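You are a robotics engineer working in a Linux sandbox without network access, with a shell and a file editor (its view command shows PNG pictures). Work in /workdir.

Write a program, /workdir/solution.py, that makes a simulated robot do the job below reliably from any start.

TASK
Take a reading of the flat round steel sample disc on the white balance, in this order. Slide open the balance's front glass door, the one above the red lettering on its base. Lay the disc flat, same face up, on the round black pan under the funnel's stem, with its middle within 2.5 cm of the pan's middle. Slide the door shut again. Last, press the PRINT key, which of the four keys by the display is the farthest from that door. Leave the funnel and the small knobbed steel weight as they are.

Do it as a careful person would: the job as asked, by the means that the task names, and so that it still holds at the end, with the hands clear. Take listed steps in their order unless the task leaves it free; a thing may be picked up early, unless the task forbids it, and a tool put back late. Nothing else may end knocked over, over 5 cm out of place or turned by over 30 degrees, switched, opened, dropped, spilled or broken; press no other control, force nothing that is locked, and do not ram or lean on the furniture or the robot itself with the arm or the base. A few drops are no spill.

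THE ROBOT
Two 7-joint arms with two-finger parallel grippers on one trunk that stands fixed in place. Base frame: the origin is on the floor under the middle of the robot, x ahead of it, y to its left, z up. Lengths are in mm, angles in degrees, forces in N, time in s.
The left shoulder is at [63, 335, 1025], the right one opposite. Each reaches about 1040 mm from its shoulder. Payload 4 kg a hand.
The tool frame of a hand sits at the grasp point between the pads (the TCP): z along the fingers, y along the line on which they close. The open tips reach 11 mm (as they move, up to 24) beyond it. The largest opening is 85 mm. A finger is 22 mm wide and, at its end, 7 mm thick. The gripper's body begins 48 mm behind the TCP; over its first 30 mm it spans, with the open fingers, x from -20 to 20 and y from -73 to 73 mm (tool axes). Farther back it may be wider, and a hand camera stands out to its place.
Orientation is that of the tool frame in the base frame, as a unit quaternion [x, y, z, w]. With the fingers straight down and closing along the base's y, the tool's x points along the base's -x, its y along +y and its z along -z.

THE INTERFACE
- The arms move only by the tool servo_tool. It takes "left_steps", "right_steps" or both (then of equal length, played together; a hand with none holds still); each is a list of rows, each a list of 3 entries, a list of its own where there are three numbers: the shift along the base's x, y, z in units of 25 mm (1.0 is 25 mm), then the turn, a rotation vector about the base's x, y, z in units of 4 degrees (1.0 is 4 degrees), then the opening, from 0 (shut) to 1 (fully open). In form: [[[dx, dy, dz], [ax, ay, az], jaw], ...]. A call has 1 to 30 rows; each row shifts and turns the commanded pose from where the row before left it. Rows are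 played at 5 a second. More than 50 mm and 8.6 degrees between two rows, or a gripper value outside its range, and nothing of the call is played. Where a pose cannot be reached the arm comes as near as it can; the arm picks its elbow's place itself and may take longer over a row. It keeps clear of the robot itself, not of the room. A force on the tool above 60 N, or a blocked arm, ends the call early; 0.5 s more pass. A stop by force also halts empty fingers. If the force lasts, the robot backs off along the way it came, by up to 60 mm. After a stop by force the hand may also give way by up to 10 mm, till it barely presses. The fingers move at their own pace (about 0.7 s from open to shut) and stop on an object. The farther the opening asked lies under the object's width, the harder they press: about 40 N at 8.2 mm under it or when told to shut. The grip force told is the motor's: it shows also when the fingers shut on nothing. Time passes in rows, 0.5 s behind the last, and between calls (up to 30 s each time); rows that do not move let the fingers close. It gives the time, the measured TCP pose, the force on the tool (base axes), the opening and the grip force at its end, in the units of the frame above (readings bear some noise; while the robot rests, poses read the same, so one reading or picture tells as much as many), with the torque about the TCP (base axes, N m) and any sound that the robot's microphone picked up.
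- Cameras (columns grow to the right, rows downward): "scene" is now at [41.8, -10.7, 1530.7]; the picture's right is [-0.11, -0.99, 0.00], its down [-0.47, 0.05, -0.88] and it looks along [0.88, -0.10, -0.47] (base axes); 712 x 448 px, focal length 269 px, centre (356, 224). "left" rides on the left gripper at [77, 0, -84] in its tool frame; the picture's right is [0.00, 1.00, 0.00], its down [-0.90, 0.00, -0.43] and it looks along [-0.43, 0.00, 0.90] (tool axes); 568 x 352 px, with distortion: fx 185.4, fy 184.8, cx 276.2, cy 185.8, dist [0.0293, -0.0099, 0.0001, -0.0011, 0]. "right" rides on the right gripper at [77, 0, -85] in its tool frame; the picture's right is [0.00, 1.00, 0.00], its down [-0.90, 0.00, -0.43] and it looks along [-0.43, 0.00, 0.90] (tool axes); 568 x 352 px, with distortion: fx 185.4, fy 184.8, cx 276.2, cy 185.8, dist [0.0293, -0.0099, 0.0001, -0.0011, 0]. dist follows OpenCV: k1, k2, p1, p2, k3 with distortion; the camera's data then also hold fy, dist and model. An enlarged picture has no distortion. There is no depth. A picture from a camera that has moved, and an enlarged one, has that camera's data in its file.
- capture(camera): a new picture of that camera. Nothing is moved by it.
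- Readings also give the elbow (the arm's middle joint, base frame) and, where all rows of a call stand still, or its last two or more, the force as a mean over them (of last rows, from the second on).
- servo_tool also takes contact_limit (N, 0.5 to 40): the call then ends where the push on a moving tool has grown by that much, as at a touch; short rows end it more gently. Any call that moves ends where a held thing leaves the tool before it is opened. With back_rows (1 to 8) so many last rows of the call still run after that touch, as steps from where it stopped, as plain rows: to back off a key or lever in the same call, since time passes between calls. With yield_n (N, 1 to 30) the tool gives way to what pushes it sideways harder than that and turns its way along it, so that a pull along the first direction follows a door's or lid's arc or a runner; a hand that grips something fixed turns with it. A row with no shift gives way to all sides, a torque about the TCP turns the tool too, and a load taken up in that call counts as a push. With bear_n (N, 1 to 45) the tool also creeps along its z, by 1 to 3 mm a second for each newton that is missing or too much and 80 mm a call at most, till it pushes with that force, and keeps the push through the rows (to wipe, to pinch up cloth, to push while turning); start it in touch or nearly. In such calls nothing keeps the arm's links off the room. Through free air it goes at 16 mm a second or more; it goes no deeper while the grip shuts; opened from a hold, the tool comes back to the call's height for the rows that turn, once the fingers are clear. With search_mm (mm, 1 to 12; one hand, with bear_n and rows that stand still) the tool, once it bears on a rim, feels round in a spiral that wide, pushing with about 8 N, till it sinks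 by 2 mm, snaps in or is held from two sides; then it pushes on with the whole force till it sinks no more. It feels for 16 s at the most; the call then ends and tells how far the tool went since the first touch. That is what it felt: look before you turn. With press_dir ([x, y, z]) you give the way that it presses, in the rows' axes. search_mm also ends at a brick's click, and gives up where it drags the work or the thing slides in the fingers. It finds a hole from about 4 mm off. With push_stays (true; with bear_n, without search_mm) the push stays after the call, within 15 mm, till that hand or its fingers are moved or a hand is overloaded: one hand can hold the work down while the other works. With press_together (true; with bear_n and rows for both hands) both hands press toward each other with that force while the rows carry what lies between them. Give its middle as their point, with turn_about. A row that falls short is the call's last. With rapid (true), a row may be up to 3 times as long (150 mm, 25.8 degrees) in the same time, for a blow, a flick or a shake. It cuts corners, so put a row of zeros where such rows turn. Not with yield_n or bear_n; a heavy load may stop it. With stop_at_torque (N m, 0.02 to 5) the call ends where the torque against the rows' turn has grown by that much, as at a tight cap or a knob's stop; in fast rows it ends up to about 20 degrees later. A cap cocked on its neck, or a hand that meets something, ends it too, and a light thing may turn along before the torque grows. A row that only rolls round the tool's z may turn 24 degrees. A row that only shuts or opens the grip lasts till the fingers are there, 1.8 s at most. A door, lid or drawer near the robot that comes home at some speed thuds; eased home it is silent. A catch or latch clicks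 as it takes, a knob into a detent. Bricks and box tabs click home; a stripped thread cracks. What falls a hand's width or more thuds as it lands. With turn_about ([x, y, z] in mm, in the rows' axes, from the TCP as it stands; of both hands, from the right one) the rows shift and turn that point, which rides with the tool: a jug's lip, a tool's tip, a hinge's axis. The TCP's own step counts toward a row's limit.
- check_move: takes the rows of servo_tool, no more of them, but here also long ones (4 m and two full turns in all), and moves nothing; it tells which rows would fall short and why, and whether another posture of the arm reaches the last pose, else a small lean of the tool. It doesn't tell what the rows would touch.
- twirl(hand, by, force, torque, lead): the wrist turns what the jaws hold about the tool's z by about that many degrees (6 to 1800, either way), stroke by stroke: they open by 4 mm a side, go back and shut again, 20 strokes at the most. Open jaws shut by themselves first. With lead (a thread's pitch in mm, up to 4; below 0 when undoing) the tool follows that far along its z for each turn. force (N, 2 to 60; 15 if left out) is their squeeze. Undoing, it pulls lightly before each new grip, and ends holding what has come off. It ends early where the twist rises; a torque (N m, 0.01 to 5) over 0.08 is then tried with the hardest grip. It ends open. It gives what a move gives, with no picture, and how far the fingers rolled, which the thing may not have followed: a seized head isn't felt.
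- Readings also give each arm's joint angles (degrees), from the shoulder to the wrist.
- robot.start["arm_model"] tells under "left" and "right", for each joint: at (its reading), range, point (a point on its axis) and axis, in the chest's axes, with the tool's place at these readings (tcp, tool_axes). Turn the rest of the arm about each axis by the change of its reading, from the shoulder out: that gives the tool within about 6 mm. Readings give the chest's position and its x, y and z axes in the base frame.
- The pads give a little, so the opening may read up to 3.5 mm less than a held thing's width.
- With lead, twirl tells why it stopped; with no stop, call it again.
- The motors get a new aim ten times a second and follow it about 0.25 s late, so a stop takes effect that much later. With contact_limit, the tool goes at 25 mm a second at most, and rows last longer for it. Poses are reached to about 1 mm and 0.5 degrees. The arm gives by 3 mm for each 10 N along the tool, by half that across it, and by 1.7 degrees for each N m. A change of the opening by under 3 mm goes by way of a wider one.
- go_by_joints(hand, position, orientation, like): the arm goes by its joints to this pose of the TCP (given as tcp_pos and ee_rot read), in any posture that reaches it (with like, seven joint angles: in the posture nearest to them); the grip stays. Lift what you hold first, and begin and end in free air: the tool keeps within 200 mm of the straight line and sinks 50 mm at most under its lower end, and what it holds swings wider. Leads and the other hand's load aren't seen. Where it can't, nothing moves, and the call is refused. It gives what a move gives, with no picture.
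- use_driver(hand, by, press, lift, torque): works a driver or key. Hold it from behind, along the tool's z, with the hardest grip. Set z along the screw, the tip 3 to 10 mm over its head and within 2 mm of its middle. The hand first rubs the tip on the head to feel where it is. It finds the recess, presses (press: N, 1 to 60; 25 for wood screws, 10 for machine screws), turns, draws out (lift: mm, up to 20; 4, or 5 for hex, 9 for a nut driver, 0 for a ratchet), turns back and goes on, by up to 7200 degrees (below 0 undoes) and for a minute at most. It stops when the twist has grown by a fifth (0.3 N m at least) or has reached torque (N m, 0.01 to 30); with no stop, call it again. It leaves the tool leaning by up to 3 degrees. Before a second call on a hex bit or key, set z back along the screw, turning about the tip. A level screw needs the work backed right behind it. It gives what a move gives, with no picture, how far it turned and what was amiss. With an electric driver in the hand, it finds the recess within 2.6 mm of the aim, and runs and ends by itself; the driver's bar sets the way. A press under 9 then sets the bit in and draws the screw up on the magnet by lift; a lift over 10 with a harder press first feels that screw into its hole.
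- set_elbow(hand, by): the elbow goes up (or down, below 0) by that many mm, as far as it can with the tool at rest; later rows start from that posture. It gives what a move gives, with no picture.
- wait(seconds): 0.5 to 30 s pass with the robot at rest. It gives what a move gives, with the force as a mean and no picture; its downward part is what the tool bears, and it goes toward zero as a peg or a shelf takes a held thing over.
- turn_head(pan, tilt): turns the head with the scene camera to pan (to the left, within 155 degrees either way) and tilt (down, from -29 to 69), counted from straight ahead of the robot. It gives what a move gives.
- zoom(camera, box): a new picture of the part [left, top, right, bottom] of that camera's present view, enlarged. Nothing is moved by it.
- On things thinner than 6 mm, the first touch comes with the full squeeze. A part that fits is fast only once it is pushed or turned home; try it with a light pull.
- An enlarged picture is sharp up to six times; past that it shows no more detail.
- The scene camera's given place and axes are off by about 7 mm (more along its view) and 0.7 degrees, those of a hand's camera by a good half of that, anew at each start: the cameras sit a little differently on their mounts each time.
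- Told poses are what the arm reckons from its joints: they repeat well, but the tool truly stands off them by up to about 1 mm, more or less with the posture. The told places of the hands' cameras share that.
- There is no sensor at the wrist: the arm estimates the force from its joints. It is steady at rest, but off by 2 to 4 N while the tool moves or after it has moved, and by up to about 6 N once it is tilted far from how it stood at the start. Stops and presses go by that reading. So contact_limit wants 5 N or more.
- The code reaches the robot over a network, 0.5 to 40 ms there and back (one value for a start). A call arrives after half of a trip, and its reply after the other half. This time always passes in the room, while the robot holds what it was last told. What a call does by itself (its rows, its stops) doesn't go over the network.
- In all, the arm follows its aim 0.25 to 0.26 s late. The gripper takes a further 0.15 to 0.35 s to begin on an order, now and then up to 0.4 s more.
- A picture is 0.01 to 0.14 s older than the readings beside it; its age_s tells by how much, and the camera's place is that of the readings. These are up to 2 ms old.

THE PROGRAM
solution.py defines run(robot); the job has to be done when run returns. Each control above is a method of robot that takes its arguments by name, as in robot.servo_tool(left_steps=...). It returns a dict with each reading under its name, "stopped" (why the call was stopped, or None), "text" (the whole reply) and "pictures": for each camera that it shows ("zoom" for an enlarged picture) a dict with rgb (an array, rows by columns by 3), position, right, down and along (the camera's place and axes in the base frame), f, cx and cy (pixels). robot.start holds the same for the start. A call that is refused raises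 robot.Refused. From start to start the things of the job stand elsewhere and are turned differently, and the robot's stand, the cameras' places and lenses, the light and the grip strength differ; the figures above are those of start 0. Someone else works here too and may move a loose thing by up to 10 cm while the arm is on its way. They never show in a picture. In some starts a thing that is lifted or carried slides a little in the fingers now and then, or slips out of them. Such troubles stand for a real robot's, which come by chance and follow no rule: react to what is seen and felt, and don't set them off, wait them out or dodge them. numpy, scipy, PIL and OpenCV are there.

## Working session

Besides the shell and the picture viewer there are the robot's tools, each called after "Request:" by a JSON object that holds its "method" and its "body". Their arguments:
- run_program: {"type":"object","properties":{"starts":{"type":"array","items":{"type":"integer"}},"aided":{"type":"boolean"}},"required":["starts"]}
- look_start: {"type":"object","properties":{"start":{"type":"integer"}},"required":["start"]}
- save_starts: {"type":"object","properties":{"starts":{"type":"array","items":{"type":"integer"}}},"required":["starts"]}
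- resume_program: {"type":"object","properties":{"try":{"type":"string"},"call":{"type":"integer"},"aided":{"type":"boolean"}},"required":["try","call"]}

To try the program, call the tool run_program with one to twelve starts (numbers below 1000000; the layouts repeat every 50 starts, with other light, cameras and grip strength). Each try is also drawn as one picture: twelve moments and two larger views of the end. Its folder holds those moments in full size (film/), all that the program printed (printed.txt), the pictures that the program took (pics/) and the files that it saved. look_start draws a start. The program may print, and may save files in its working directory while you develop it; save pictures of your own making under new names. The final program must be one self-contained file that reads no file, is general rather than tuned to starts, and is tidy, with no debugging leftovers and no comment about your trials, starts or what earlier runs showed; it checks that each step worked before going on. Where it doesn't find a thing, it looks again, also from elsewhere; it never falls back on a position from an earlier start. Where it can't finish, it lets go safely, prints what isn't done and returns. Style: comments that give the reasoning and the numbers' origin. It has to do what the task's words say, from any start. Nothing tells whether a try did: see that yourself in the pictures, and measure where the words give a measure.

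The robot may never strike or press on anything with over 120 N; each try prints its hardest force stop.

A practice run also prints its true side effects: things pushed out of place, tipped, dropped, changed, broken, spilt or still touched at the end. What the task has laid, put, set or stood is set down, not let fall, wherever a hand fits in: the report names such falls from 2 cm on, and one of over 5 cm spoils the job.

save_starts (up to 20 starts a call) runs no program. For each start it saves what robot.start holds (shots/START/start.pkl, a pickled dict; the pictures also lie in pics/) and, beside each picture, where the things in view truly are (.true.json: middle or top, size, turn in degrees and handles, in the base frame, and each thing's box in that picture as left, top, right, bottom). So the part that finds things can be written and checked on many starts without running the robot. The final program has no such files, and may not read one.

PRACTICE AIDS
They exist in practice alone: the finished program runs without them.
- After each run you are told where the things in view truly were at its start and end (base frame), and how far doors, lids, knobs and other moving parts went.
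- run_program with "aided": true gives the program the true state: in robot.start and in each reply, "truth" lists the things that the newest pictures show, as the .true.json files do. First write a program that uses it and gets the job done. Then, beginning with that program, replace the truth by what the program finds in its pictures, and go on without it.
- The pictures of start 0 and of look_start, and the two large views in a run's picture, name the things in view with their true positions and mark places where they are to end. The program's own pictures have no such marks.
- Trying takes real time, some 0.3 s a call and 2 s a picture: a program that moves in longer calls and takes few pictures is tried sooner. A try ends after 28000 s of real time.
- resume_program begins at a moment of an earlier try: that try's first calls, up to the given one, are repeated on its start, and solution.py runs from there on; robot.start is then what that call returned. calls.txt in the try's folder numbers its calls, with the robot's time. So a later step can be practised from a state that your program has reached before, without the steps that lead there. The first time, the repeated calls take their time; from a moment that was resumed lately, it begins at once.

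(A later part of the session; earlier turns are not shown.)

```bash
cd /workdir; sed -n 420,820p solution.py
```

```text
    def __init__(self, robot, name):
        self.robot, self.name = robot, name
        self.side = 1 if name == 'left' else -1
        self.arm, self.reply = Arm(robot.start, name), robot.start
        self.opening = min(self.width, MAX_OPENING)
        self.mount, self.calibrated = np.zeros(6), False
        # Of the headings a full turn apart, the last joint tells which one holds.
        x, y, _ = self.position - SHOULDER * [1, self.side, 1]
        heading = np.degrees(np.arctan2(y, x)) - self.side * self.joints[6]
        self.pose = np.r_[0, 0, 0, heading, 0, 90.0]    # the commanded pose
        self.pose = self.first_pose = self.measured()
        self.first_picture = Picture(robot.start['pictures'][name], self.mount)

    @property
    def position(self):
        return np.array(self.reply[self.name + '_tcp_pos'])

    @property
    def width(self):
        return self.reply[self.name + '_grip_width']

    @property
    def joints(self):
        return np.array(self.reply[self.name + '_joint angles'])

    def measured(self):
        turn = Rotation.from_quat(self.reply[self.name + '_ee_rot']) * Rotation.from_matrix(LEVEL.T)
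        change = turn.as_euler('ZXY', degrees=True) - self.pose[3:]
        return np.r_[self.position, self.pose[3:] + (change + 180) % 360 - 180]

    def rows(self, path):
        path = np.vstack([self.pose, path])
        turns = Rotation.from_matrix(orientation(path))
        spins = (turns[1:] * turns[:-1].inv()).as_rotvec(degrees=True)
        return [[(shift / 25).tolist(), (spin / 4).tolist(), self.opening / MAX_OPENING]
                for shift, spin in zip(np.diff(path[:, :3], axis=0), spins)]

    def play(self, path, **options):
        """Plays a row for each pose; returns why it was stopped, or None."""
        for first in range(0, len(path), 30):
            part = path[first:first + 30]
            self.reply = self.robot.servo_tool(**{self.name + '_steps': self.rows(part)}, **options)
            self.pose = part[-1]
            if self.reply['stopped']:
                self.pose = self.measured()
                return self.reply['stopped']
        return None

    def can_follow(self, poses):
        """Whether the controller would reach these poses in turn, with the elbow up and in front."""
        elbows = self.arm.elbow_path(self.joints, sampled([self.pose, *poses], 12, 4))
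        if (elbows < np.minimum(ELBOW_LIMITS, elbows[0] - 10)).any():
            return False
        rows = self.rows(sampled([self.pose, *poses], 1000, 45))
        return 'fall short' not in self.robot.check_move(**{self.name + '_steps': rows})['text']

    def move(self, *poses, step=30.0):
        """Through free air, by at most `step` mm and a like turn in each row."""
        for target in poses:
            for _ in range(2):
                stopped = self.play(sampled([self.pose, target], step, min(step / 3, 8)))
                if stopped:
                    raise Trouble(f'the {self.name} hand was stopped: {stopped}')
                miss = np.linalg.norm(self.position - target[:3])
                if miss < 2:                    # poses are reached to about 1 mm
                    break
                self.pose = self.measured()     # make up for the rest in a second go
            if miss > 8:
                raise Trouble(f'the {self.name} hand fell {miss:.0f} mm short of a pose')

    def get_ready(self):
        """Points straight down in front of the robot, in a posture that keeps off its head."""
        pose = np.array([340, 140 * self.side, 1200, 0, 0, 90.0])
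        self.move(pose)
        if np.abs(self.joints - READY_JOINTS).max() > 15:
            self.reply = self.robot.go_by_joints(
                hand=self.name, position=pose[:3].tolist(), like=READY_JOINTS,
                orientation=Rotation.from_matrix(orientation(pose)).as_quat().tolist())
            self.pose = self.measured()

    def creep(self, target, step=2.0, limit=TOUCH):
        """Slowly toward `target`; returns whether a contact ended the move.

        The force estimate can jump in free air, so a stop only counts if a
        second go gets no farther.
        """
        place = None
        while self.play(sampled([self.pose, target], step, 2), contact_limit=limit):
            if place is not None and np.linalg.norm(self.position - place) < 1.5:
                return True
            place = self.position
            way = (target - self.pose)[:3]
            self.play([shifted(self.pose, -2 * way / np.linalg.norm(way))])
        return False

    def touch(self, expected, way, slack, limit=TOUCH, step=2.0):
        """Feels along the unit vector `way` for a surface met at the pose `expected`.

        Returns how far past that pose it was met, or None if it was not met. The
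        arm is soft (about 1 N a mm), so the aim lies well behind the surface.
        """
        target = shifted(expected, way * (slack + 1.5 * limit))
        for _ in range(3):
            stopped = self.play(sampled([self.pose, target], step, 2), contact_limit=limit)
            past = (self.position - expected[:3]) @ way
            if not stopped:
                # A force that grows over two calls may stop neither, but it holds the hand back.
                if (target[:3] - self.position) @ way < limit / 2:
                    return None
                self.play([self.measured()])
                break
            if past > -slack:
                break
            self.play([shifted(self.pose, -2 * way)])   # too early: perhaps only noise
        return past

    def grip(self, opening):
        self.opening = opening
        self.play([self.pose])

    def holds_disc(self):
        """The pads give, so the opening reads up to 3.5 mm under the disc's width."""
        return self.opening == 0 and -5 < self.width - 2 * DISC_RADIUS < 3

    def capture(self):
        return Picture(self.robot.capture(camera=self.name)['pictures'][self.name], self.mount)

    def zoom(self, points, margin):
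        """An enlarged picture of these points, with `margin` pixels round them."""
        # The camera rides on the tool, so its first picture tells where they show.
        points = from_tool(self.first_pose, to_tool(self.pose, np.reshape(points, (-1, 3))))
        pixels = self.first_picture.pixels(points, self.mount)
        size = np.array(self.first_picture.gray.shape[::-1])
        low = np.clip(pixels.min(axis=0) - margin, 0, size - 60)
        high = np.clip(pixels.max(axis=0) + margin, low + 60, size)
        reply = self.robot.zoom(camera=self.name, box=[int(edge) for edge in (*low, *high)])
        return Picture(reply['pictures']['zoom'], self.mount)

    def see_disc(self, expected, reach, axes=UPRIGHT):
        """Looks closely for the disc within `reach` of a point; returns as locate_disc does."""
        corners = (reach + DISC_RADIUS) * np.array([[1, 1], [1, -1], [-1, 1], [-1, -1]])
        picture = self.zoom(expected + corners @ axes[:, :2].T, 4)
        return locate_disc(picture, expected, reach, axes)


# ---------------------------------------------------------------- the job

class Job:
    """The steps of the job, and what is known so far of the things on the table."""

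    def __init__(self, robot):
        self.left, self.right = Hand(robot, 'left'), Hand(robot, 'right')
        self.hand = self.right          # the one at work; the other is parked
        self.loader = self.right        # the one that works the door and the pan
        self.balance = None
        self.bar_y = BAR_Y              # where the door's handle is now
        self.disc = None                # its middle, as last seen or felt
        self.axes = UPRIGHT             # its axes; it leans only after a fall
        self.seat = None                # its middle in the tool frame, while it is held
        self.dropped, self.face_up = False, True
        self.failed = []                # hand and angles of the grasps that did not take it
        self.things = []                # (middle, radius) of other loose things on the table

    # ---- getting about

    @staticmethod
    def parked(hand):
        """Beside the robot and above all that stands on the table."""
        return np.array([300, 570 * hand.side, 1210, 0, 0, 85.0])

    @staticmethod
    def lookout(hand):
        """Close to where the hands start, tilted so that the camera sees the table."""
        return np.array([370, 190 * hand.side, 1190, 0, 0, 42.0])

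    def hub(self):
        """In front of the door and clear of everything, with bare table behind the fingers."""
        return self.balance.pose([-200, -40, 190], pitch=40)

    def clearance(self, poses):
        """The least gap between the hand and anything that stands on the table."""
        poses = np.atleast_2d(poses)
        balls = poses[:, None, :3] + HAND_BALLS[:, :3] @ orientation(poses).transpose(0, 2, 1)
        local = self.balance.local(balls)
        gaps = [np.linalg.norm(local - np.clip(local, *box), axis=-1) for box in KEEP_OUT]
        for middle, radius in self.things:
            aside = np.linalg.norm((balls - middle)[..., :2], axis=-1) - radius
            gaps.append(np.hypot(np.maximum(aside, 0), np.maximum(local[..., 2] - THING_HEIGHT, 0)))
        return (np.array(gaps) - HAND_BALLS[:, 3]).min()

    def route_cost(self, hand, poses):
        """Awkward postures and tight spots both count; 1 or more is a poor choice.

        Things are placed to a few mm, so a gap under 6 mm is ruled out; 25 mm is ample.
        """
        poses = sampled([poses[0], *poses], 20, 10)
        gap = self.clearance(poses)
        return strain(hand.side, poses) + (np.inf if gap < 6 else max(0, 25 - gap) / 40)

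    def route_to(self, target):
        """Straight to `target` if that is clear and in reach, else by a detour; or None."""
        hand = self.hand
        needed = min(15, self.clearance([hand.pose, target]) - 3)
        back = self.balance.vector([-80, 0, 60])
        for route in ([target], [self.hub(), target], [self.lookout(hand), target],
                      [shifted(hand.pose, back), shifted(target, back), target]):
            if self.clearance(sampled([hand.pose, *route], 15, 5)) >= needed and hand.can_follow(route):
                return route
        return None

    def travel(self, target):
        route = self.route_to(target)
        if route is None:
            raise Trouble(f'there is no clear way for the {self.hand.name} hand')
        self.hand.move(*route)

    def use(self, hand):
        """Parks the hand at work and brings in the other one."""
        if hand is not self.hand:
            self.travel(self.lookout(self.hand))
            self.hand.move(self.parked(self.hand))
            self.hand = hand
            hand.get_ready()
            hand.move(self.lookout(hand))
        if not hand.calibrated:
            self.calibrate()

    def back_off(self):
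        """Draws the hand straight out of the case or off the door, then up from the table."""
        hand, balance = self.hand, self.balance
        x, y, z = balance.local(hand.pose[:3])
        if x > -135 and -231 < y < 275 and z > SILL_Z:      # the tips are at the handle or past it
            hand.move(balance.pose([x - 35, y, z + 6], pitch=hand.pose[5]), step=6)
            hand.move(balance.pose([min(x - 35, -150), y, z + 16], pitch=hand.pose[5]), step=15)
        elif z < 100:
            hand.move(shifted(hand.pose, [0, 0, 100 - z]), step=15)

    # ---- looking

    def find_balance(self):
        """Picks out the display by its colours and confirms it by its frame."""
        hand = self.hand
        for change in ([0, 0, 0, 0, 0, 0], [-30, -200, 30, 0, 0, -5], [-30, 180, 30, 0, 0, -5]):
            hand.move(self.lookout(hand) + change)
            picture = hand.capture()
            for pixel in display_guesses(picture)[:3]:
                middle = picture.on_level(pixel, BENCH_HEIGHT + DISPLAY[2])
                places = [np.r_[middle - Frame([0, 0, 0, yaw]).point(DISPLAY), yaw]
                          for yaw in range(-18, 19, 6)]
                edges = [Frame(place).point(display_edge()) for place in places]
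                close = hand.zoom(edges, 35)
                best = np.argmax([match_edge(close, close.pixels(edge), 60)[2] for edge in edges])
                _, place, share = fit_views([(close, display_edge(), True)], hand.mount, places[best],
                                            np.r_[np.divide(MOUNT_SPREAD, 100), 50, 50, 30, 10])
                if share > 0.8:     # the frame is crisp, so a true match shows nearly all of it
                    self.balance = Frame(place)
                    return
        raise Trouble('the balance was not found')

    def calibrate(self):
        """Measures the camera's mount on the hand's own fingers and on the balance.

        With the first hand, this also refines the balance's place.
        """
        hand, balance = self.hand, self.balance
        first = not (self.left.calibrated or self.right.calibrated)
        for change in ([0, 0, 0], [-30, 25, 10], [-20, -25, 30]):
            views = []
            if first:
                self.travel(shifted(balance.pose([-190, -190, 170], pitch=40), change))
                views.append((hand.zoom(balance.point(display_edge()), 15), display_edge(), True))
            self.travel(shifted(self.hub(), change))
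            hand.grip(MAX_OPENING)
            views.append((hand.zoom(balance.point(pan_edge()), 30), pan_edge(), True))
            fingers = [from_tool(hand.measured(), finger_edge(side)) for side in (-1, 1)]
            picture = hand.zoom(fingers, 25)
            views += [(picture, finger, False) for finger in fingers]
            spread = [15, 15, 15, 3] if first else [0.5, 0.5, 0.5, 0.1]
            mount, place, share = fit_views(views, np.zeros(6), np.r_[balance.origin, balance.yaw],
                                            np.r_[MOUNT_SPREAD, spread])
            if share > 0.6:     # the door's frame and the block hide some of the pan's rim
                hand.mount, hand.calibrated = mount, True
                if first:
                    self.balance = Frame(place)
                return
        raise Trouble(f'the {hand.name} camera could not make out the fingers and the balance')

    def bare_table(self, picture, points):
        """Which points the camera sees against the table, with no finger or box in the way."""
        eye, sight, balance = picture.position, points - picture.position, self.balance

        def crossing(z):
            return balance.local(eye + sight * (balance.origin[2] + z - eye[2]) / sight[..., 2:])

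        bare = (crossing(0)[..., 0] > TABLE_EDGE_X + 8) & (crossing(0)[..., 0] < 100)
        for z in np.linspace(0, min(320, balance.local(eye)[2] - 20), 12):
            local = crossing(z)
            for low, high in KEEP_OUT:
                bare &= ((local < low - 10) | (local > high + 10)).any(axis=-1)
        # Where the line of sight passes the upper side of the open fingers.
        eye, sight = to_tool(self.hand.pose, eye), sight @ orientation(self.hand.pose)
        _, y, z = np.moveaxis(eye + sight * (PAD_HALF_WIDTH - eye[0]) / np.minimum(sight[..., :1], -1), -1, 0)
        return bare & ((z > 16) | ((z > -30) & (np.abs(y) < 27)) | (np.abs(y) > 85 - 1.5 * z))

    def look_over(self, aim, again=True):
        """Looks down on the table round `aim`, notes what stands there; returns whether the disc is seen."""
        hand, balance = self.hand, self.balance
        options = []
        for pitch in (90, 75, 60, 45):
            # This puts the aim amid the part of the picture that the fingers leave free.
            pose = pose_at(np.r_[aim[:2], balance.origin[2]], [27, 0, 290], balance.yaw, pitch)
            pose[0] = max(pose[0], 330)                         # off the robot's head
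            pose[1] = hand.side * max(hand.side * pose[1], -65)     # the wide lens sees the rest
            options.append((max(self.route_cost(hand, [pose]), 0.4) - pitch / 100, pose))
        options.sort(key=lambda option: option[0])
        route = next(filter(None, (self.route_to(pose) for cost, pose in options if cost < 2)), None)
        if route is None:
            return False
        hand.move(*route)
        hand.grip(MAX_OPENING)
        picture = hand.capture()

        # In the wide picture half a rim is enough for a guess; an enlarged one decides.
        plan = Plan(picture, balance.point([-200, -200, DISC_HEIGHT]), 550, 2.0)
        near_bare = ndimage.binary_dilation(self.bare_table(picture, plan.points), iterations=5)
        guesses = peaks(plan.roundness(DISC_RADIUS) * near_bare, 21, 0.45)[:3]
        seen = next(filter(None, (hand.see_disc(plan.points[index] - [0, 0, DISC_HEIGHT / 2], 20)
                                  for index in guesses)), None)

        # The weight shows most at its shoulder and knob, about 28 mm up.
        plan = Plan(picture, balance.point([-200, -200, 28]), 550, 2.0)
        eye = picture.position
        bare = self.bare_table(picture, plan.points) & ~np.isnan(plan.gray)
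        self.things = [(middle, radius) for middle, radius in self.things   # keep those now out of sight
                       if not self.bare_table(picture, middle)
                       or np.isnan(picture.at(picture.pixels(middle[None])))]
        if seen:
            self.disc, self.axes = seen.middle, UPRIGHT
            behind = eye + (plan.points - eye) * (self.disc - eye)[2] / (plan.points - eye)[..., 2:]
            bare &= np.linalg.norm(behind - self.disc, axis=-1) > DISC_RADIUS + 9
        for middle in plan.spots(bare):
            # Seen at a slant, 12 mm of doubt about its height becomes doubt about its place.
            slant = np.linalg.norm((middle - eye)[:2]) / (eye - middle)[2]
            self.things.append((middle, THING_RADIUS + 12 * slant))
        # What stands round the disc is best seen from right above it.
        if seen and again and np.linalg.norm((self.disc - aim)[:2]) > 130:
            self.look_over(self.disc, again=False)
        return bool(seen)

    def look_at_pan(self):
        """Returns whether the disc lies on the pan. It is measured against the pan's own rim."""
        hand, balance = self.hand, self.balance
        self.travel(balance.pose([-150, DOORWAY_Y, 150]))
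        whole_pan = balance.point(np.vstack([pan_edge(), pan_edge() * [-1, 1, 1]]))
        picture = hand.zoom(whole_pan, 12)
        _, place, _ = fit_views([(picture, pan_edge(), True)], hand.mount, np.r_[balance.origin, balance.yaw],
                                np.r_[np.divide(MOUNT_SPREAD, 100), 3, 3, 0.1, 0.1])
        seen = locate_disc(picture, Frame(place).point([0, 0, PAN_Z + DISC_HEIGHT / 2]), PAN_RADIUS)
        if seen:
            self.disc, self.axes = balance.point(Frame(place).local(seen.middle)), UPRIGHT
        return bool(seen)

    def look_for_fallen(self, viewpoint, rests):
        """Returns whether the disc has come to one of these rests: (x, z, axes) each."""
        hand, balance = self.hand, self.balance
        self.travel(balance.pose(viewpoint))
        hand.grip(PICK_OPENING)
        x, z, _ = rests[0]
        corners = itertools.product((x - 30, x + 35), (DOORWAY_Y - 75, DOORWAY_Y + 75), (z - 15, z + 25))
        picture = hand.zoom(balance.point(list(corners)), 4)
        found = []
        for (x, z, axes), aside in itertools.product(rests, (-40, -20, 0, 20, 40)):
            seen = locate_disc(picture, balance.point([x, DOORWAY_Y + aside, z]), 13, balance.axes @ axes)
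            if seen and abs(balance.local(seen.middle)[2] - z) < 5:
                found.append((seen.rim, seen.middle, balance.axes @ axes))
        if found:
            _, self.disc, self.axes = max(found, key=lambda entry: entry[0])
        return bool(found)

    def look_in_doorway(self):
        """A disc that slips out there lands on the pan, on the sill, or leaning between the two."""
        rests = [(GLASS_X, SILL_Z + DISC_HEIGHT / 2, UPRIGHT)]
        # Across the 24 mm step from sill to pan it leans by about 34 degrees.
        rests += [(-84, SILL_Z + rise, leaning(34)) for rise in (13, 16, 19)]
        return self.look_at_pan() or self.look_for_fallen([-150, DOORWAY_Y, 150], rests)

    def look_at_base(self):
        """A disc that tumbles off the sill may stay standing against the base."""
        rests = []
        for lean, turn in itertools.product(range(50, 86, 7), range(-30, 31, 10)):
            normal = np.abs(leaning(lean, turn)[:, 2])
            half_size = DISC_RADIUS * np.sqrt(1 - normal ** 2) + DISC_HEIGHT / 2 * normal
            rests.append((BASE_FRONT_X - half_size[0], half_size[2], leaning(lean, turn)))
        return self.look_for_fallen([-185, DOORWAY_Y, 85], rests)

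    def find_disc(self):
        """Looks where the disc was last, then everywhere else, then with the other hand."""
        balance = self.balance
        looks = [partial(self.look_over, balance.point([x, y, 0]))
                 for x, y in ((-240, -100), (-220, -400), (-280, 130), (-60, -420))]
        by_door = [self.look_in_doorway, partial(self.look_over, balance.point([-200, DOORWAY_Y, 0])),
```

```bash
cd /workdir; sed -n 820,1210p solution.py
```

```text
        by_door = [self.look_in_doorway, partial(self.look_over, balance.point([-200, DOORWAY_Y, 0])),
                   self.look_at_base]
        if self.disc is None:
            looks += by_door
        elif balance.local(self.disc)[2] > 50 and balance.local(self.disc)[0] > -140:
            looks = by_door + looks
        else:
            looks = [partial(self.look_over, self.disc)] + looks + by_door
        for hand in (self.hand, self.left if self.hand is self.right else self.right):
            self.use(hand)
            if any(look() for look in looks):
                return
        raise Trouble('the disc was not found')

    # ---- the balance and its door

    def survey(self):
        """Finds the balance and chooses the hand that works on it."""
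        self.left.move(self.parked(self.left))
        self.right.get_ready()
        self.find_balance()
        self.calibrate()
        # The right arm comes in from the side, with its wrist well bent. Only
        # where that is a stretch for it is the left one the better choice.
        work = [self.balance.pose(point) for point in (
            [-45, DOORWAY_Y, 115], [-170, DOORWAY_Y, 20],       # over the pan, at the table
            [-120, BAR_Y, HANDLE_Z], [-120, BAR_Y + DOOR_TRAVEL, HANDLE_Z])]
        if strain(self.right.side, work) > max(0.9, strain(self.left.side, work)):
            self.loader = self.left

    def slide_door(self, end):
        """Straddles the handle bar loosely and pushes it to the stop at y = `end`."""
        self.use(self.loader)
        hand, balance = self.hand, self.balance
        opening = 24.0                  # 8 mm of play on either side of the bar
        play = (opening - BAR_WIDTH) / 2
        sign = 1 if end > BAR_Y else -1
        inward, way = balance.vector([1, 0, 0]), balance.vector([0, sign, 0])
        on_glass = balance.pose([GLASS_X, self.bar_y, HANDLE_Z], tip_edge(opening, 1))
        self.travel(shifted(on_glass, -45 * inward))
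        hand.grip(opening)
        hand.move(shifted(on_glass, -22 * inward))
        # The bar stands out 14 mm: a finger that lands on it stops that much early.
        deeper = hand.touch(on_glass, inward, slack=5)
        if deeper is None or abs(deeper) > 5:
            raise Trouble('the door glass is not where it was seen')
        hand.move(shifted(hand.pose, -3.5 * inward))
        # The door runs freely till 8 mm before its stop and is eased home at 3 mm a second.
        at_stop = shifted(hand.pose, (abs(end - self.bar_y) + play) * way)
        stuck = (abs(end - self.bar_y) > 8
                 and hand.creep(shifted(at_stop, -8 * way), step=5, limit=2 * TOUCH))
        farther = None if stuck else hand.touch(at_stop, way, slack=5, limit=8, step=0.6)
        if farther is None or abs(farther) > 6:
            if stuck or farther is not None:
                self.bar_y = balance.local(hand.position)[1] - sign * play
            raise Trouble('the door did not come to its stop')
        # Both touches are surer than the pictures were.
        self.bar_y = end
        balance.origin += deeper * inward + farther * way
        hand.move(shifted(hand.pose, -(play - 1) * way))
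        self.back_off()

    # ---- the disc

    def leans(self):
        return self.axes[2, 2] < 0.99

    def on_table(self):
        return self.balance.local(self.disc)[2] < SILL_Z / 2

    def grasp_pose(self, disc, heading, pitch):
        return pose_at(disc, disc_seat(pitch), self.balance.yaw + heading, pitch)

    def carry_route(self, grasp, goal):
        """From over `grasp` to over `goal`, round the balance's base and as low as is clear."""
        start, end = self.balance.local([grasp[:3], goal[:3]])
        corner = shifted(grasp, self.balance.vector([min(0, end[0] - start[0]), 0, 0]))
        for lift in (15, THING_HEIGHT + 20):
            route = [shifted(pose, [0, 0, lift]) for pose in (grasp, corner, goal)]
            if self.clearance(sampled(route, 15, 5)) > min(15, self.clearance([grasp, goal])):
                break
        return route

    def set_down_pose(self, hand, pitch):
        """Where `hand` best lays the disc for a low grasp by the loader: (cost, pose)."""
        options = []
        for x, y in itertools.product((-165, -190, -215), (0, 50, -50)):
            spot = self.balance.point([x, DOORWAY_Y + y, DISC_HEIGHT / 2])
            if hand.holds_disc() or np.linalg.norm(spot - self.disc) > 25:
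                low = self.grasp_pose(spot, 0, LOW_PITCH)
                later = self.route_cost(self.loader, [shifted(low, HOVER), low])
                for heading in (0, -30, 30, -60, 60):
                    pose = self.grasp_pose(spot, heading, pitch)
                    now = self.route_cost(hand, [shifted(pose, HOVER), pose])
                    options.append((max(now, later) + abs(y) / 1000, pose))
        return min(options, key=lambda option: option[0])

    def plan_pick(self):
        """Chooses hand, grasp, carrying route and (if it needs one) a set-down pose.

        Only a low grasp fits through the door. Where the robot's trunk or the
        weight is in the way of that, the disc is first moved, by any grasp, to
        a spot in front of the door.
        """
        doorstep = self.balance.point([-165, DOORWAY_Y, DISC_HEIGHT / 2])
        plans = []
        for hand, pitch in itertools.product((self.right, self.left), (LOW_PITCH, 45, 65, 90)):
            direct = hand is self.loader and pitch == LOW_PITCH
            if direct:
                extra, goal = 0.0, self.grasp_pose(doorstep, 0, pitch)
            else:
                cost, goal = self.set_down_pose(hand, pitch)
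                # A second pick counts against it, and so does a change of hands.
                extra = 0.5 + cost / 2 + 0.3 * (hand is not self.loader)
            for heading in range(-120, 121, 15):
                grasp = self.grasp_pose(self.disc, heading, pitch)
                route = self.carry_route(grasp, goal)
                cost = self.route_cost(hand, [shifted(grasp, HOVER), grasp, *route])
                cost += extra + abs(heading) / 400 + 0.6 * sum(
                    hand is other and np.abs(grasp[3:] - angles).sum() < 35 for other, angles in self.failed)
                plans.append((cost, hand, grasp, route, None if direct else goal))
        for cost, hand, grasp, route, goal in sorted(plans, key=lambda plan: plan[0])[:25]:
            if cost < 3:
                self.use(hand)
                approach = self.route_to(shifted(grasp, HOVER))
                if approach and hand.can_follow([*approach, grasp, *route]):
                    self.failed.append((hand, grasp[3:]))       # until the disc is held
                    hand.move(*approach)
                    return grasp, route, goal
        raise Trouble('no grasp reaches the disc')

    def plan_rescue(self):
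        """As plan_pick, for a disc in the doorway: straight on and straight back."""
        self.use(self.loader)
        # A leaning disc has room under it, so the middle of the pads' ends can take it.
        seat = tip_edge(2 * DISC_RADIUS, 0) - [0, 0, 3] if self.leans() else disc_seat(LOW_PITCH)
        grasp = pose_at(self.disc, seat, self.balance.yaw, LOW_PITCH)
        self.travel(self.balance.pose([-150, DOORWAY_Y, 150]))
        self.hand.move(shifted(grasp, HOVER))
        back = self.balance.vector([-150 - self.balance.local(self.disc)[0], 0, 15])
        return grasp, [shifted(grasp, [0, 0, 15]), shifted(grasp, back)], None

    def feel_table(self, grasp):
        """Touches the table beside the disc and rises to the grasp's height; returns whether it was there."""
        hand = self.hand
        # The pads swing forward as they shut, which also brings them lower.
        dip = (tip_edge(2 * DISC_RADIUS, -1) - tip_edge(PICK_OPENING, -1))[2] * np.sin(np.radians(grasp[5]))
        hand.move(shifted(grasp, [0, 0, 8]), step=10)
        lower = hand.touch(shifted(grasp, [0, 0, -1 - dip]), DOWN, slack=4.5)
        if lower is None or abs(lower) > 4.5:       # on the disc itself it would stop 8 mm early
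            return False
        self.balance.origin[2] -= lower
        self.disc[2] -= lower
        hand.move(shifted(hand.pose, [0, 0, dip + 1.5]))
        return True

    def pick(self, grasp):
        """From over `grasp`, takes the disc by its rim. Returns False if it is not as planned."""
        hand = self.hand
        self.seat, labels = to_tool(grasp, self.disc), []
        hand.grip(PICK_OPENING)
        # Someone may move the disc, so it is seen again at each stage.
        for height, allowed in ((HOVER[2], 15), (12, 6), (0, 4.5)):
            if height == 0 and self.on_table():
                arrived = self.feel_table(grasp)
            else:
                arrived = not hand.creep(shifted(grasp, [0, 0, height]), step=5, limit=2 * TOUCH)
            seen = arrived and hand.see_disc(self.disc, allowed + 5, self.axes)
            if not seen or np.linalg.norm(seen.middle - self.disc) > allowed:
                return False
            grasp, self.disc = shifted(grasp, seen.middle - self.disc), seen.middle
            labels.append(seen.label)
        # Only a fall can have turned it over. Glare may hide the label in one view, not in
        # all three; the bare underside shows next to nothing of a ring.
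        self.face_up = not self.dropped or max(labels) > 0.4
        hand.grip(0)
        if not hand.holds_disc():
            hand.grip(PICK_OPENING)
            return False
        self.failed = []
        return True

    def carry(self, *poses, step=15.0):
        """Moves with the disc; returns whether it is still held."""
        hand = self.hand
        for pose in poses:
            try:
                hand.move(pose, step=step)
            except Trouble:
                if hand.holds_disc():
                    raise
            self.disc = from_tool(hand.pose, self.seat)
            if not hand.holds_disc():
                print('The disc slipped out of the fingers.')
                self.dropped = True
                hand.grip(RELEASE_OPENING)
                return False
        return True

    def lay_down(self, pose, above):
        """Carries the disc to `above` mm over `pose`, lowers it till it bears on something and lets go."""
        hand = self.hand
        if self.carry(shifted(pose, [0, 0, above]), step=25):
            if hand.creep(shifted(pose, [0, 0, -1]), step=1.5, limit=5):
                hand.play([shifted(hand.pose, [0, 0, 1.5])])
            self.disc = from_tool(hand.pose, self.seat)
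            hand.grip(RELEASE_OPENING)

    def put_back(self):
        """Lays the held disc on the table in front of the door."""
        _, pose = self.set_down_pose(self.hand, self.hand.pose[5])
        if self.carry(np.r_[pose[:2], max(self.hand.pose[2], pose[2] + 25), pose[3:]]):
            self.lay_down(pose, above=25)

    def turn_over(self):
        """Stands the held disc on its rim, leaning past upright, and lets it tip onto its other face."""
        hand, balance = self.hand, self.balance
        up = [0, 0, THING_HEIGHT]
        routes = []
        for x, y, heading in itertools.product((-230, -300), range(-400, 101, 100), range(-150, 151, 30)):
            pose = pose_at(balance.point([x, y, DISC_RADIUS]), self.seat, balance.yaw + heading, OVER_PITCH)
            route = [shifted(hand.pose, up), np.r_[pose[:2], pose[2] + up[2], hand.pose[3:]],
                     shifted(pose, up), pose]
            cost = self.route_cost(hand, route) + np.linalg.norm((pose - hand.pose)[:2]) / 1000
            routes.append((cost, route))
        for cost, route in sorted(routes, key=lambda option: option[0])[:25]:
            if cost < 3 and hand.can_follow(route):
                if self.carry(*route[:3]):
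                    self.lay_down(route[3], above=10)
                return hand.move(shifted(hand.pose, [0, 0, 60]), route[1], step=20)
        raise Trouble('there is no room to turn the disc over')

    def put_on_pan(self):
        """Carries the held disc through the doorway and lays it on the pan's front.

        In the pocket itself the block would leave no room for the left finger.
        """
        hand, balance = self.hand, self.balance
        height = PAN_Z + DISC_HEIGHT / 2
        if self.carry(balance.pose([-150, DOORWAY_Y, height + 11], self.seat)):
            # A disc that has slid or tipped in the fingers might catch on the pan's edge.
            seen = hand.see_disc(self.disc, 10)
            if seen and np.linalg.norm(seen.middle - self.disc) < 5:
                self.lay_down(balance.pose([-36, DOORWAY_Y, height], self.seat), above=9)
            else:
                self.put_back()

    def seat_disc(self):
        """Slides the disc into the pocket with the tips of the nearly shut fingers.

        Their lower edge stays 3.5 mm over the pan, above the strip.
        """
        hand, balance = self.hand, self.balance
        lead = np.sqrt(DISC_RADIUS ** 2 - (PUSH_OPENING / 2) ** 2)      # from the tips to its middle
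        edge = tip_edge(PUSH_OPENING, -1)
        x, y, _ = balance.local(self.disc)
        hand.grip(PUSH_OPENING)
        y = np.clip(y, DOORWAY_Y - 6, DOORWAY_Y + 6)
        hand.move(balance.pose([x - lead - 25, y, PAN_Z + 12], edge), step=15)
        hand.move(balance.pose([x - lead - 6, y, PAN_Z + 3.5], edge), step=6)
        hand.creep(balance.pose([POCKET[0] + 1 - lead, POCKET[1] - 1, PAN_Z + 3.5], edge), limit=5)

    def topple(self):
        """Tips a disc that stands against the base outward by its top edge, like a book off a shelf."""
        self.use(self.loader)
        hand, balance = self.hand, self.balance
        # Nearly level, so that the upper edge of the tips stays off the base.
        top = self.disc + DISC_RADIUS * self.axes[:, 0] + balance.vector([-1, 0, 0])
        on_top = pose_at(top, tip_edge(PUSH_OPENING, -1), balance.yaw, 12)
        self.travel(shifted(on_top, balance.vector([-50, 0, 40])))
        hand.grip(PUSH_OPENING)
        hand.move(shifted(on_top, [0, 0, 12]), step=10)
        pressing = shifted(on_top, 5 * DOWN)        # the arm's give makes that about 5 N
        hand.play(sampled([hand.pose, pressing, shifted(pressing, balance.vector([-50, 0, 0]))], 3, 2),
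                  contact_limit=3 * TOUCH)

    def move_disc(self):
        """Picks the disc up and takes it to the pan, or to where it can be picked up better."""
        grasp, route, goal = self.plan_pick() if self.on_table() else self.plan_rescue()
        if not (self.pick(grasp) and self.carry(*route)):
            return
        if goal is not None:
            self.lay_down(goal, above=12)
        elif self.leans():
            self.put_back()
        elif self.face_up:
            self.put_on_pan()
        else:
            self.turn_over()

    def load_disc(self):
        """Looks, then does whatever brings the disc nearer to the pocket, until it is there."""
        for _ in range(16):     # three or four rounds do it; the rest are for slips
            self.find_disc()
            x, y, z = self.balance.local(self.disc)
            if self.leans() and self.on_table():
                self.topple()
            elif z < PAN_Z:
                self.move_disc()
            elif x > -14 and np.hypot(x, y) < 22:
                # Short of x = -15 it would ride on the strip; of the 25 mm allowed, 3 are for error.
                return
            else:
                self.use(self.loader)
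                self.seat_disc()
            self.back_off()
        raise Trouble('the disc did not come to lie in the middle of the pan')

    # ---- the key

    def press_print(self):
        """Presses with the lower edge of the shut fingertips, laid along the panel."""
        balance = self.balance
        slope = np.radians(PANEL_SLOPE)
        down = balance.vector([0, np.sin(slope), -np.cos(slope)])
        # Flatter approaches reach farther; turned to the left they stay off the case.
        poses = [pose_at(balance.point(PRINT_KEY), tip_edge(0, -1), balance.yaw + heading, pitch, PANEL_SLOPE)
                 for heading, pitch in ((0, 60), (0, 50), (3, 42), (6, 35), (10, 28), (14, 22))]
        options = [(strain(hand.side, [shifted(pose, -50 * down), pose]), hand, pose)
                   for hand, pose in itertools.product((self.right, self.left), poses)]
        _, hand, on_key = min(options, key=lambda option: option[0])
        self.use(hand)
        over = shifted(on_key, -45 * down)
        outside = shifted(over, balance.vector([-190, -25, 30]))    # in front of the case's corner
        self.travel(outside)
        hand.grip(0)
        hand.move(over, step=20)
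        hand.move(shifted(on_key, -7 * down), step=10)
        clicked = False
        for depth in (6, 10, 14):       # the key goes 1.5 mm; the rest is the arm's give
            hand.play(sampled([hand.pose, shifted(on_key, depth * down)], 1.5, 2), contact_limit=8)
            clicked = 'click' in str(hand.reply.get('heard'))
            if clicked:
                break
        hand.move(over, outside, step=20)
        if not clicked:
            raise Trouble('the PRINT key did not click')

    # ---- when a step fails

    def clear_hand(self):
        """Leaves the hand away from the balance, with the disc put down."""
        if self.balance is not None:
            self.back_off()
            if self.hand.holds_disc():
                self.put_back()
                self.back_off()

    def measure_again(self):
        """Straightens the arm's posture; takes the balance's place from new pictures."""
        if self.hand.calibrated:
            self.travel(self.lookout(self.hand))
            self.hand.get_ready()
            self.left.calibrated = self.right.calibrated = False
            self.calibrate()

    def attempt(self, name, step):
        """Tries a step up to three times; returns whether it worked."""
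        failures = (Trouble, self.hand.robot.Refused)
        for again in (False, True, True):
            try:
                if again:
                    self.measure_again()
                step()
                return True
            except failures as trouble:
                print(f'Could not {name}: {trouble}.')
            try:
                self.clear_hand()
            except failures as trouble:
                print(f'Could not clear the hand: {trouble}.')
                break
        return False


def run(robot):
    job = Job(robot)
    steps = [('find the balance', job.survey),
             ('open the door', partial(job.slide_door, BAR_Y + DOOR_TRAVEL)),
             ('lay the disc on the pan', job.load_disc),
             ('shut the door', partial(job.slide_door, BAR_Y)),
             ('press PRINT', job.press_print)]
    while steps and job.attempt(*steps[0]):
        steps.pop(0)
    print('Not done: ' + ', '.join(name for name, _ in steps) + '.' if steps else 'Done.')
```

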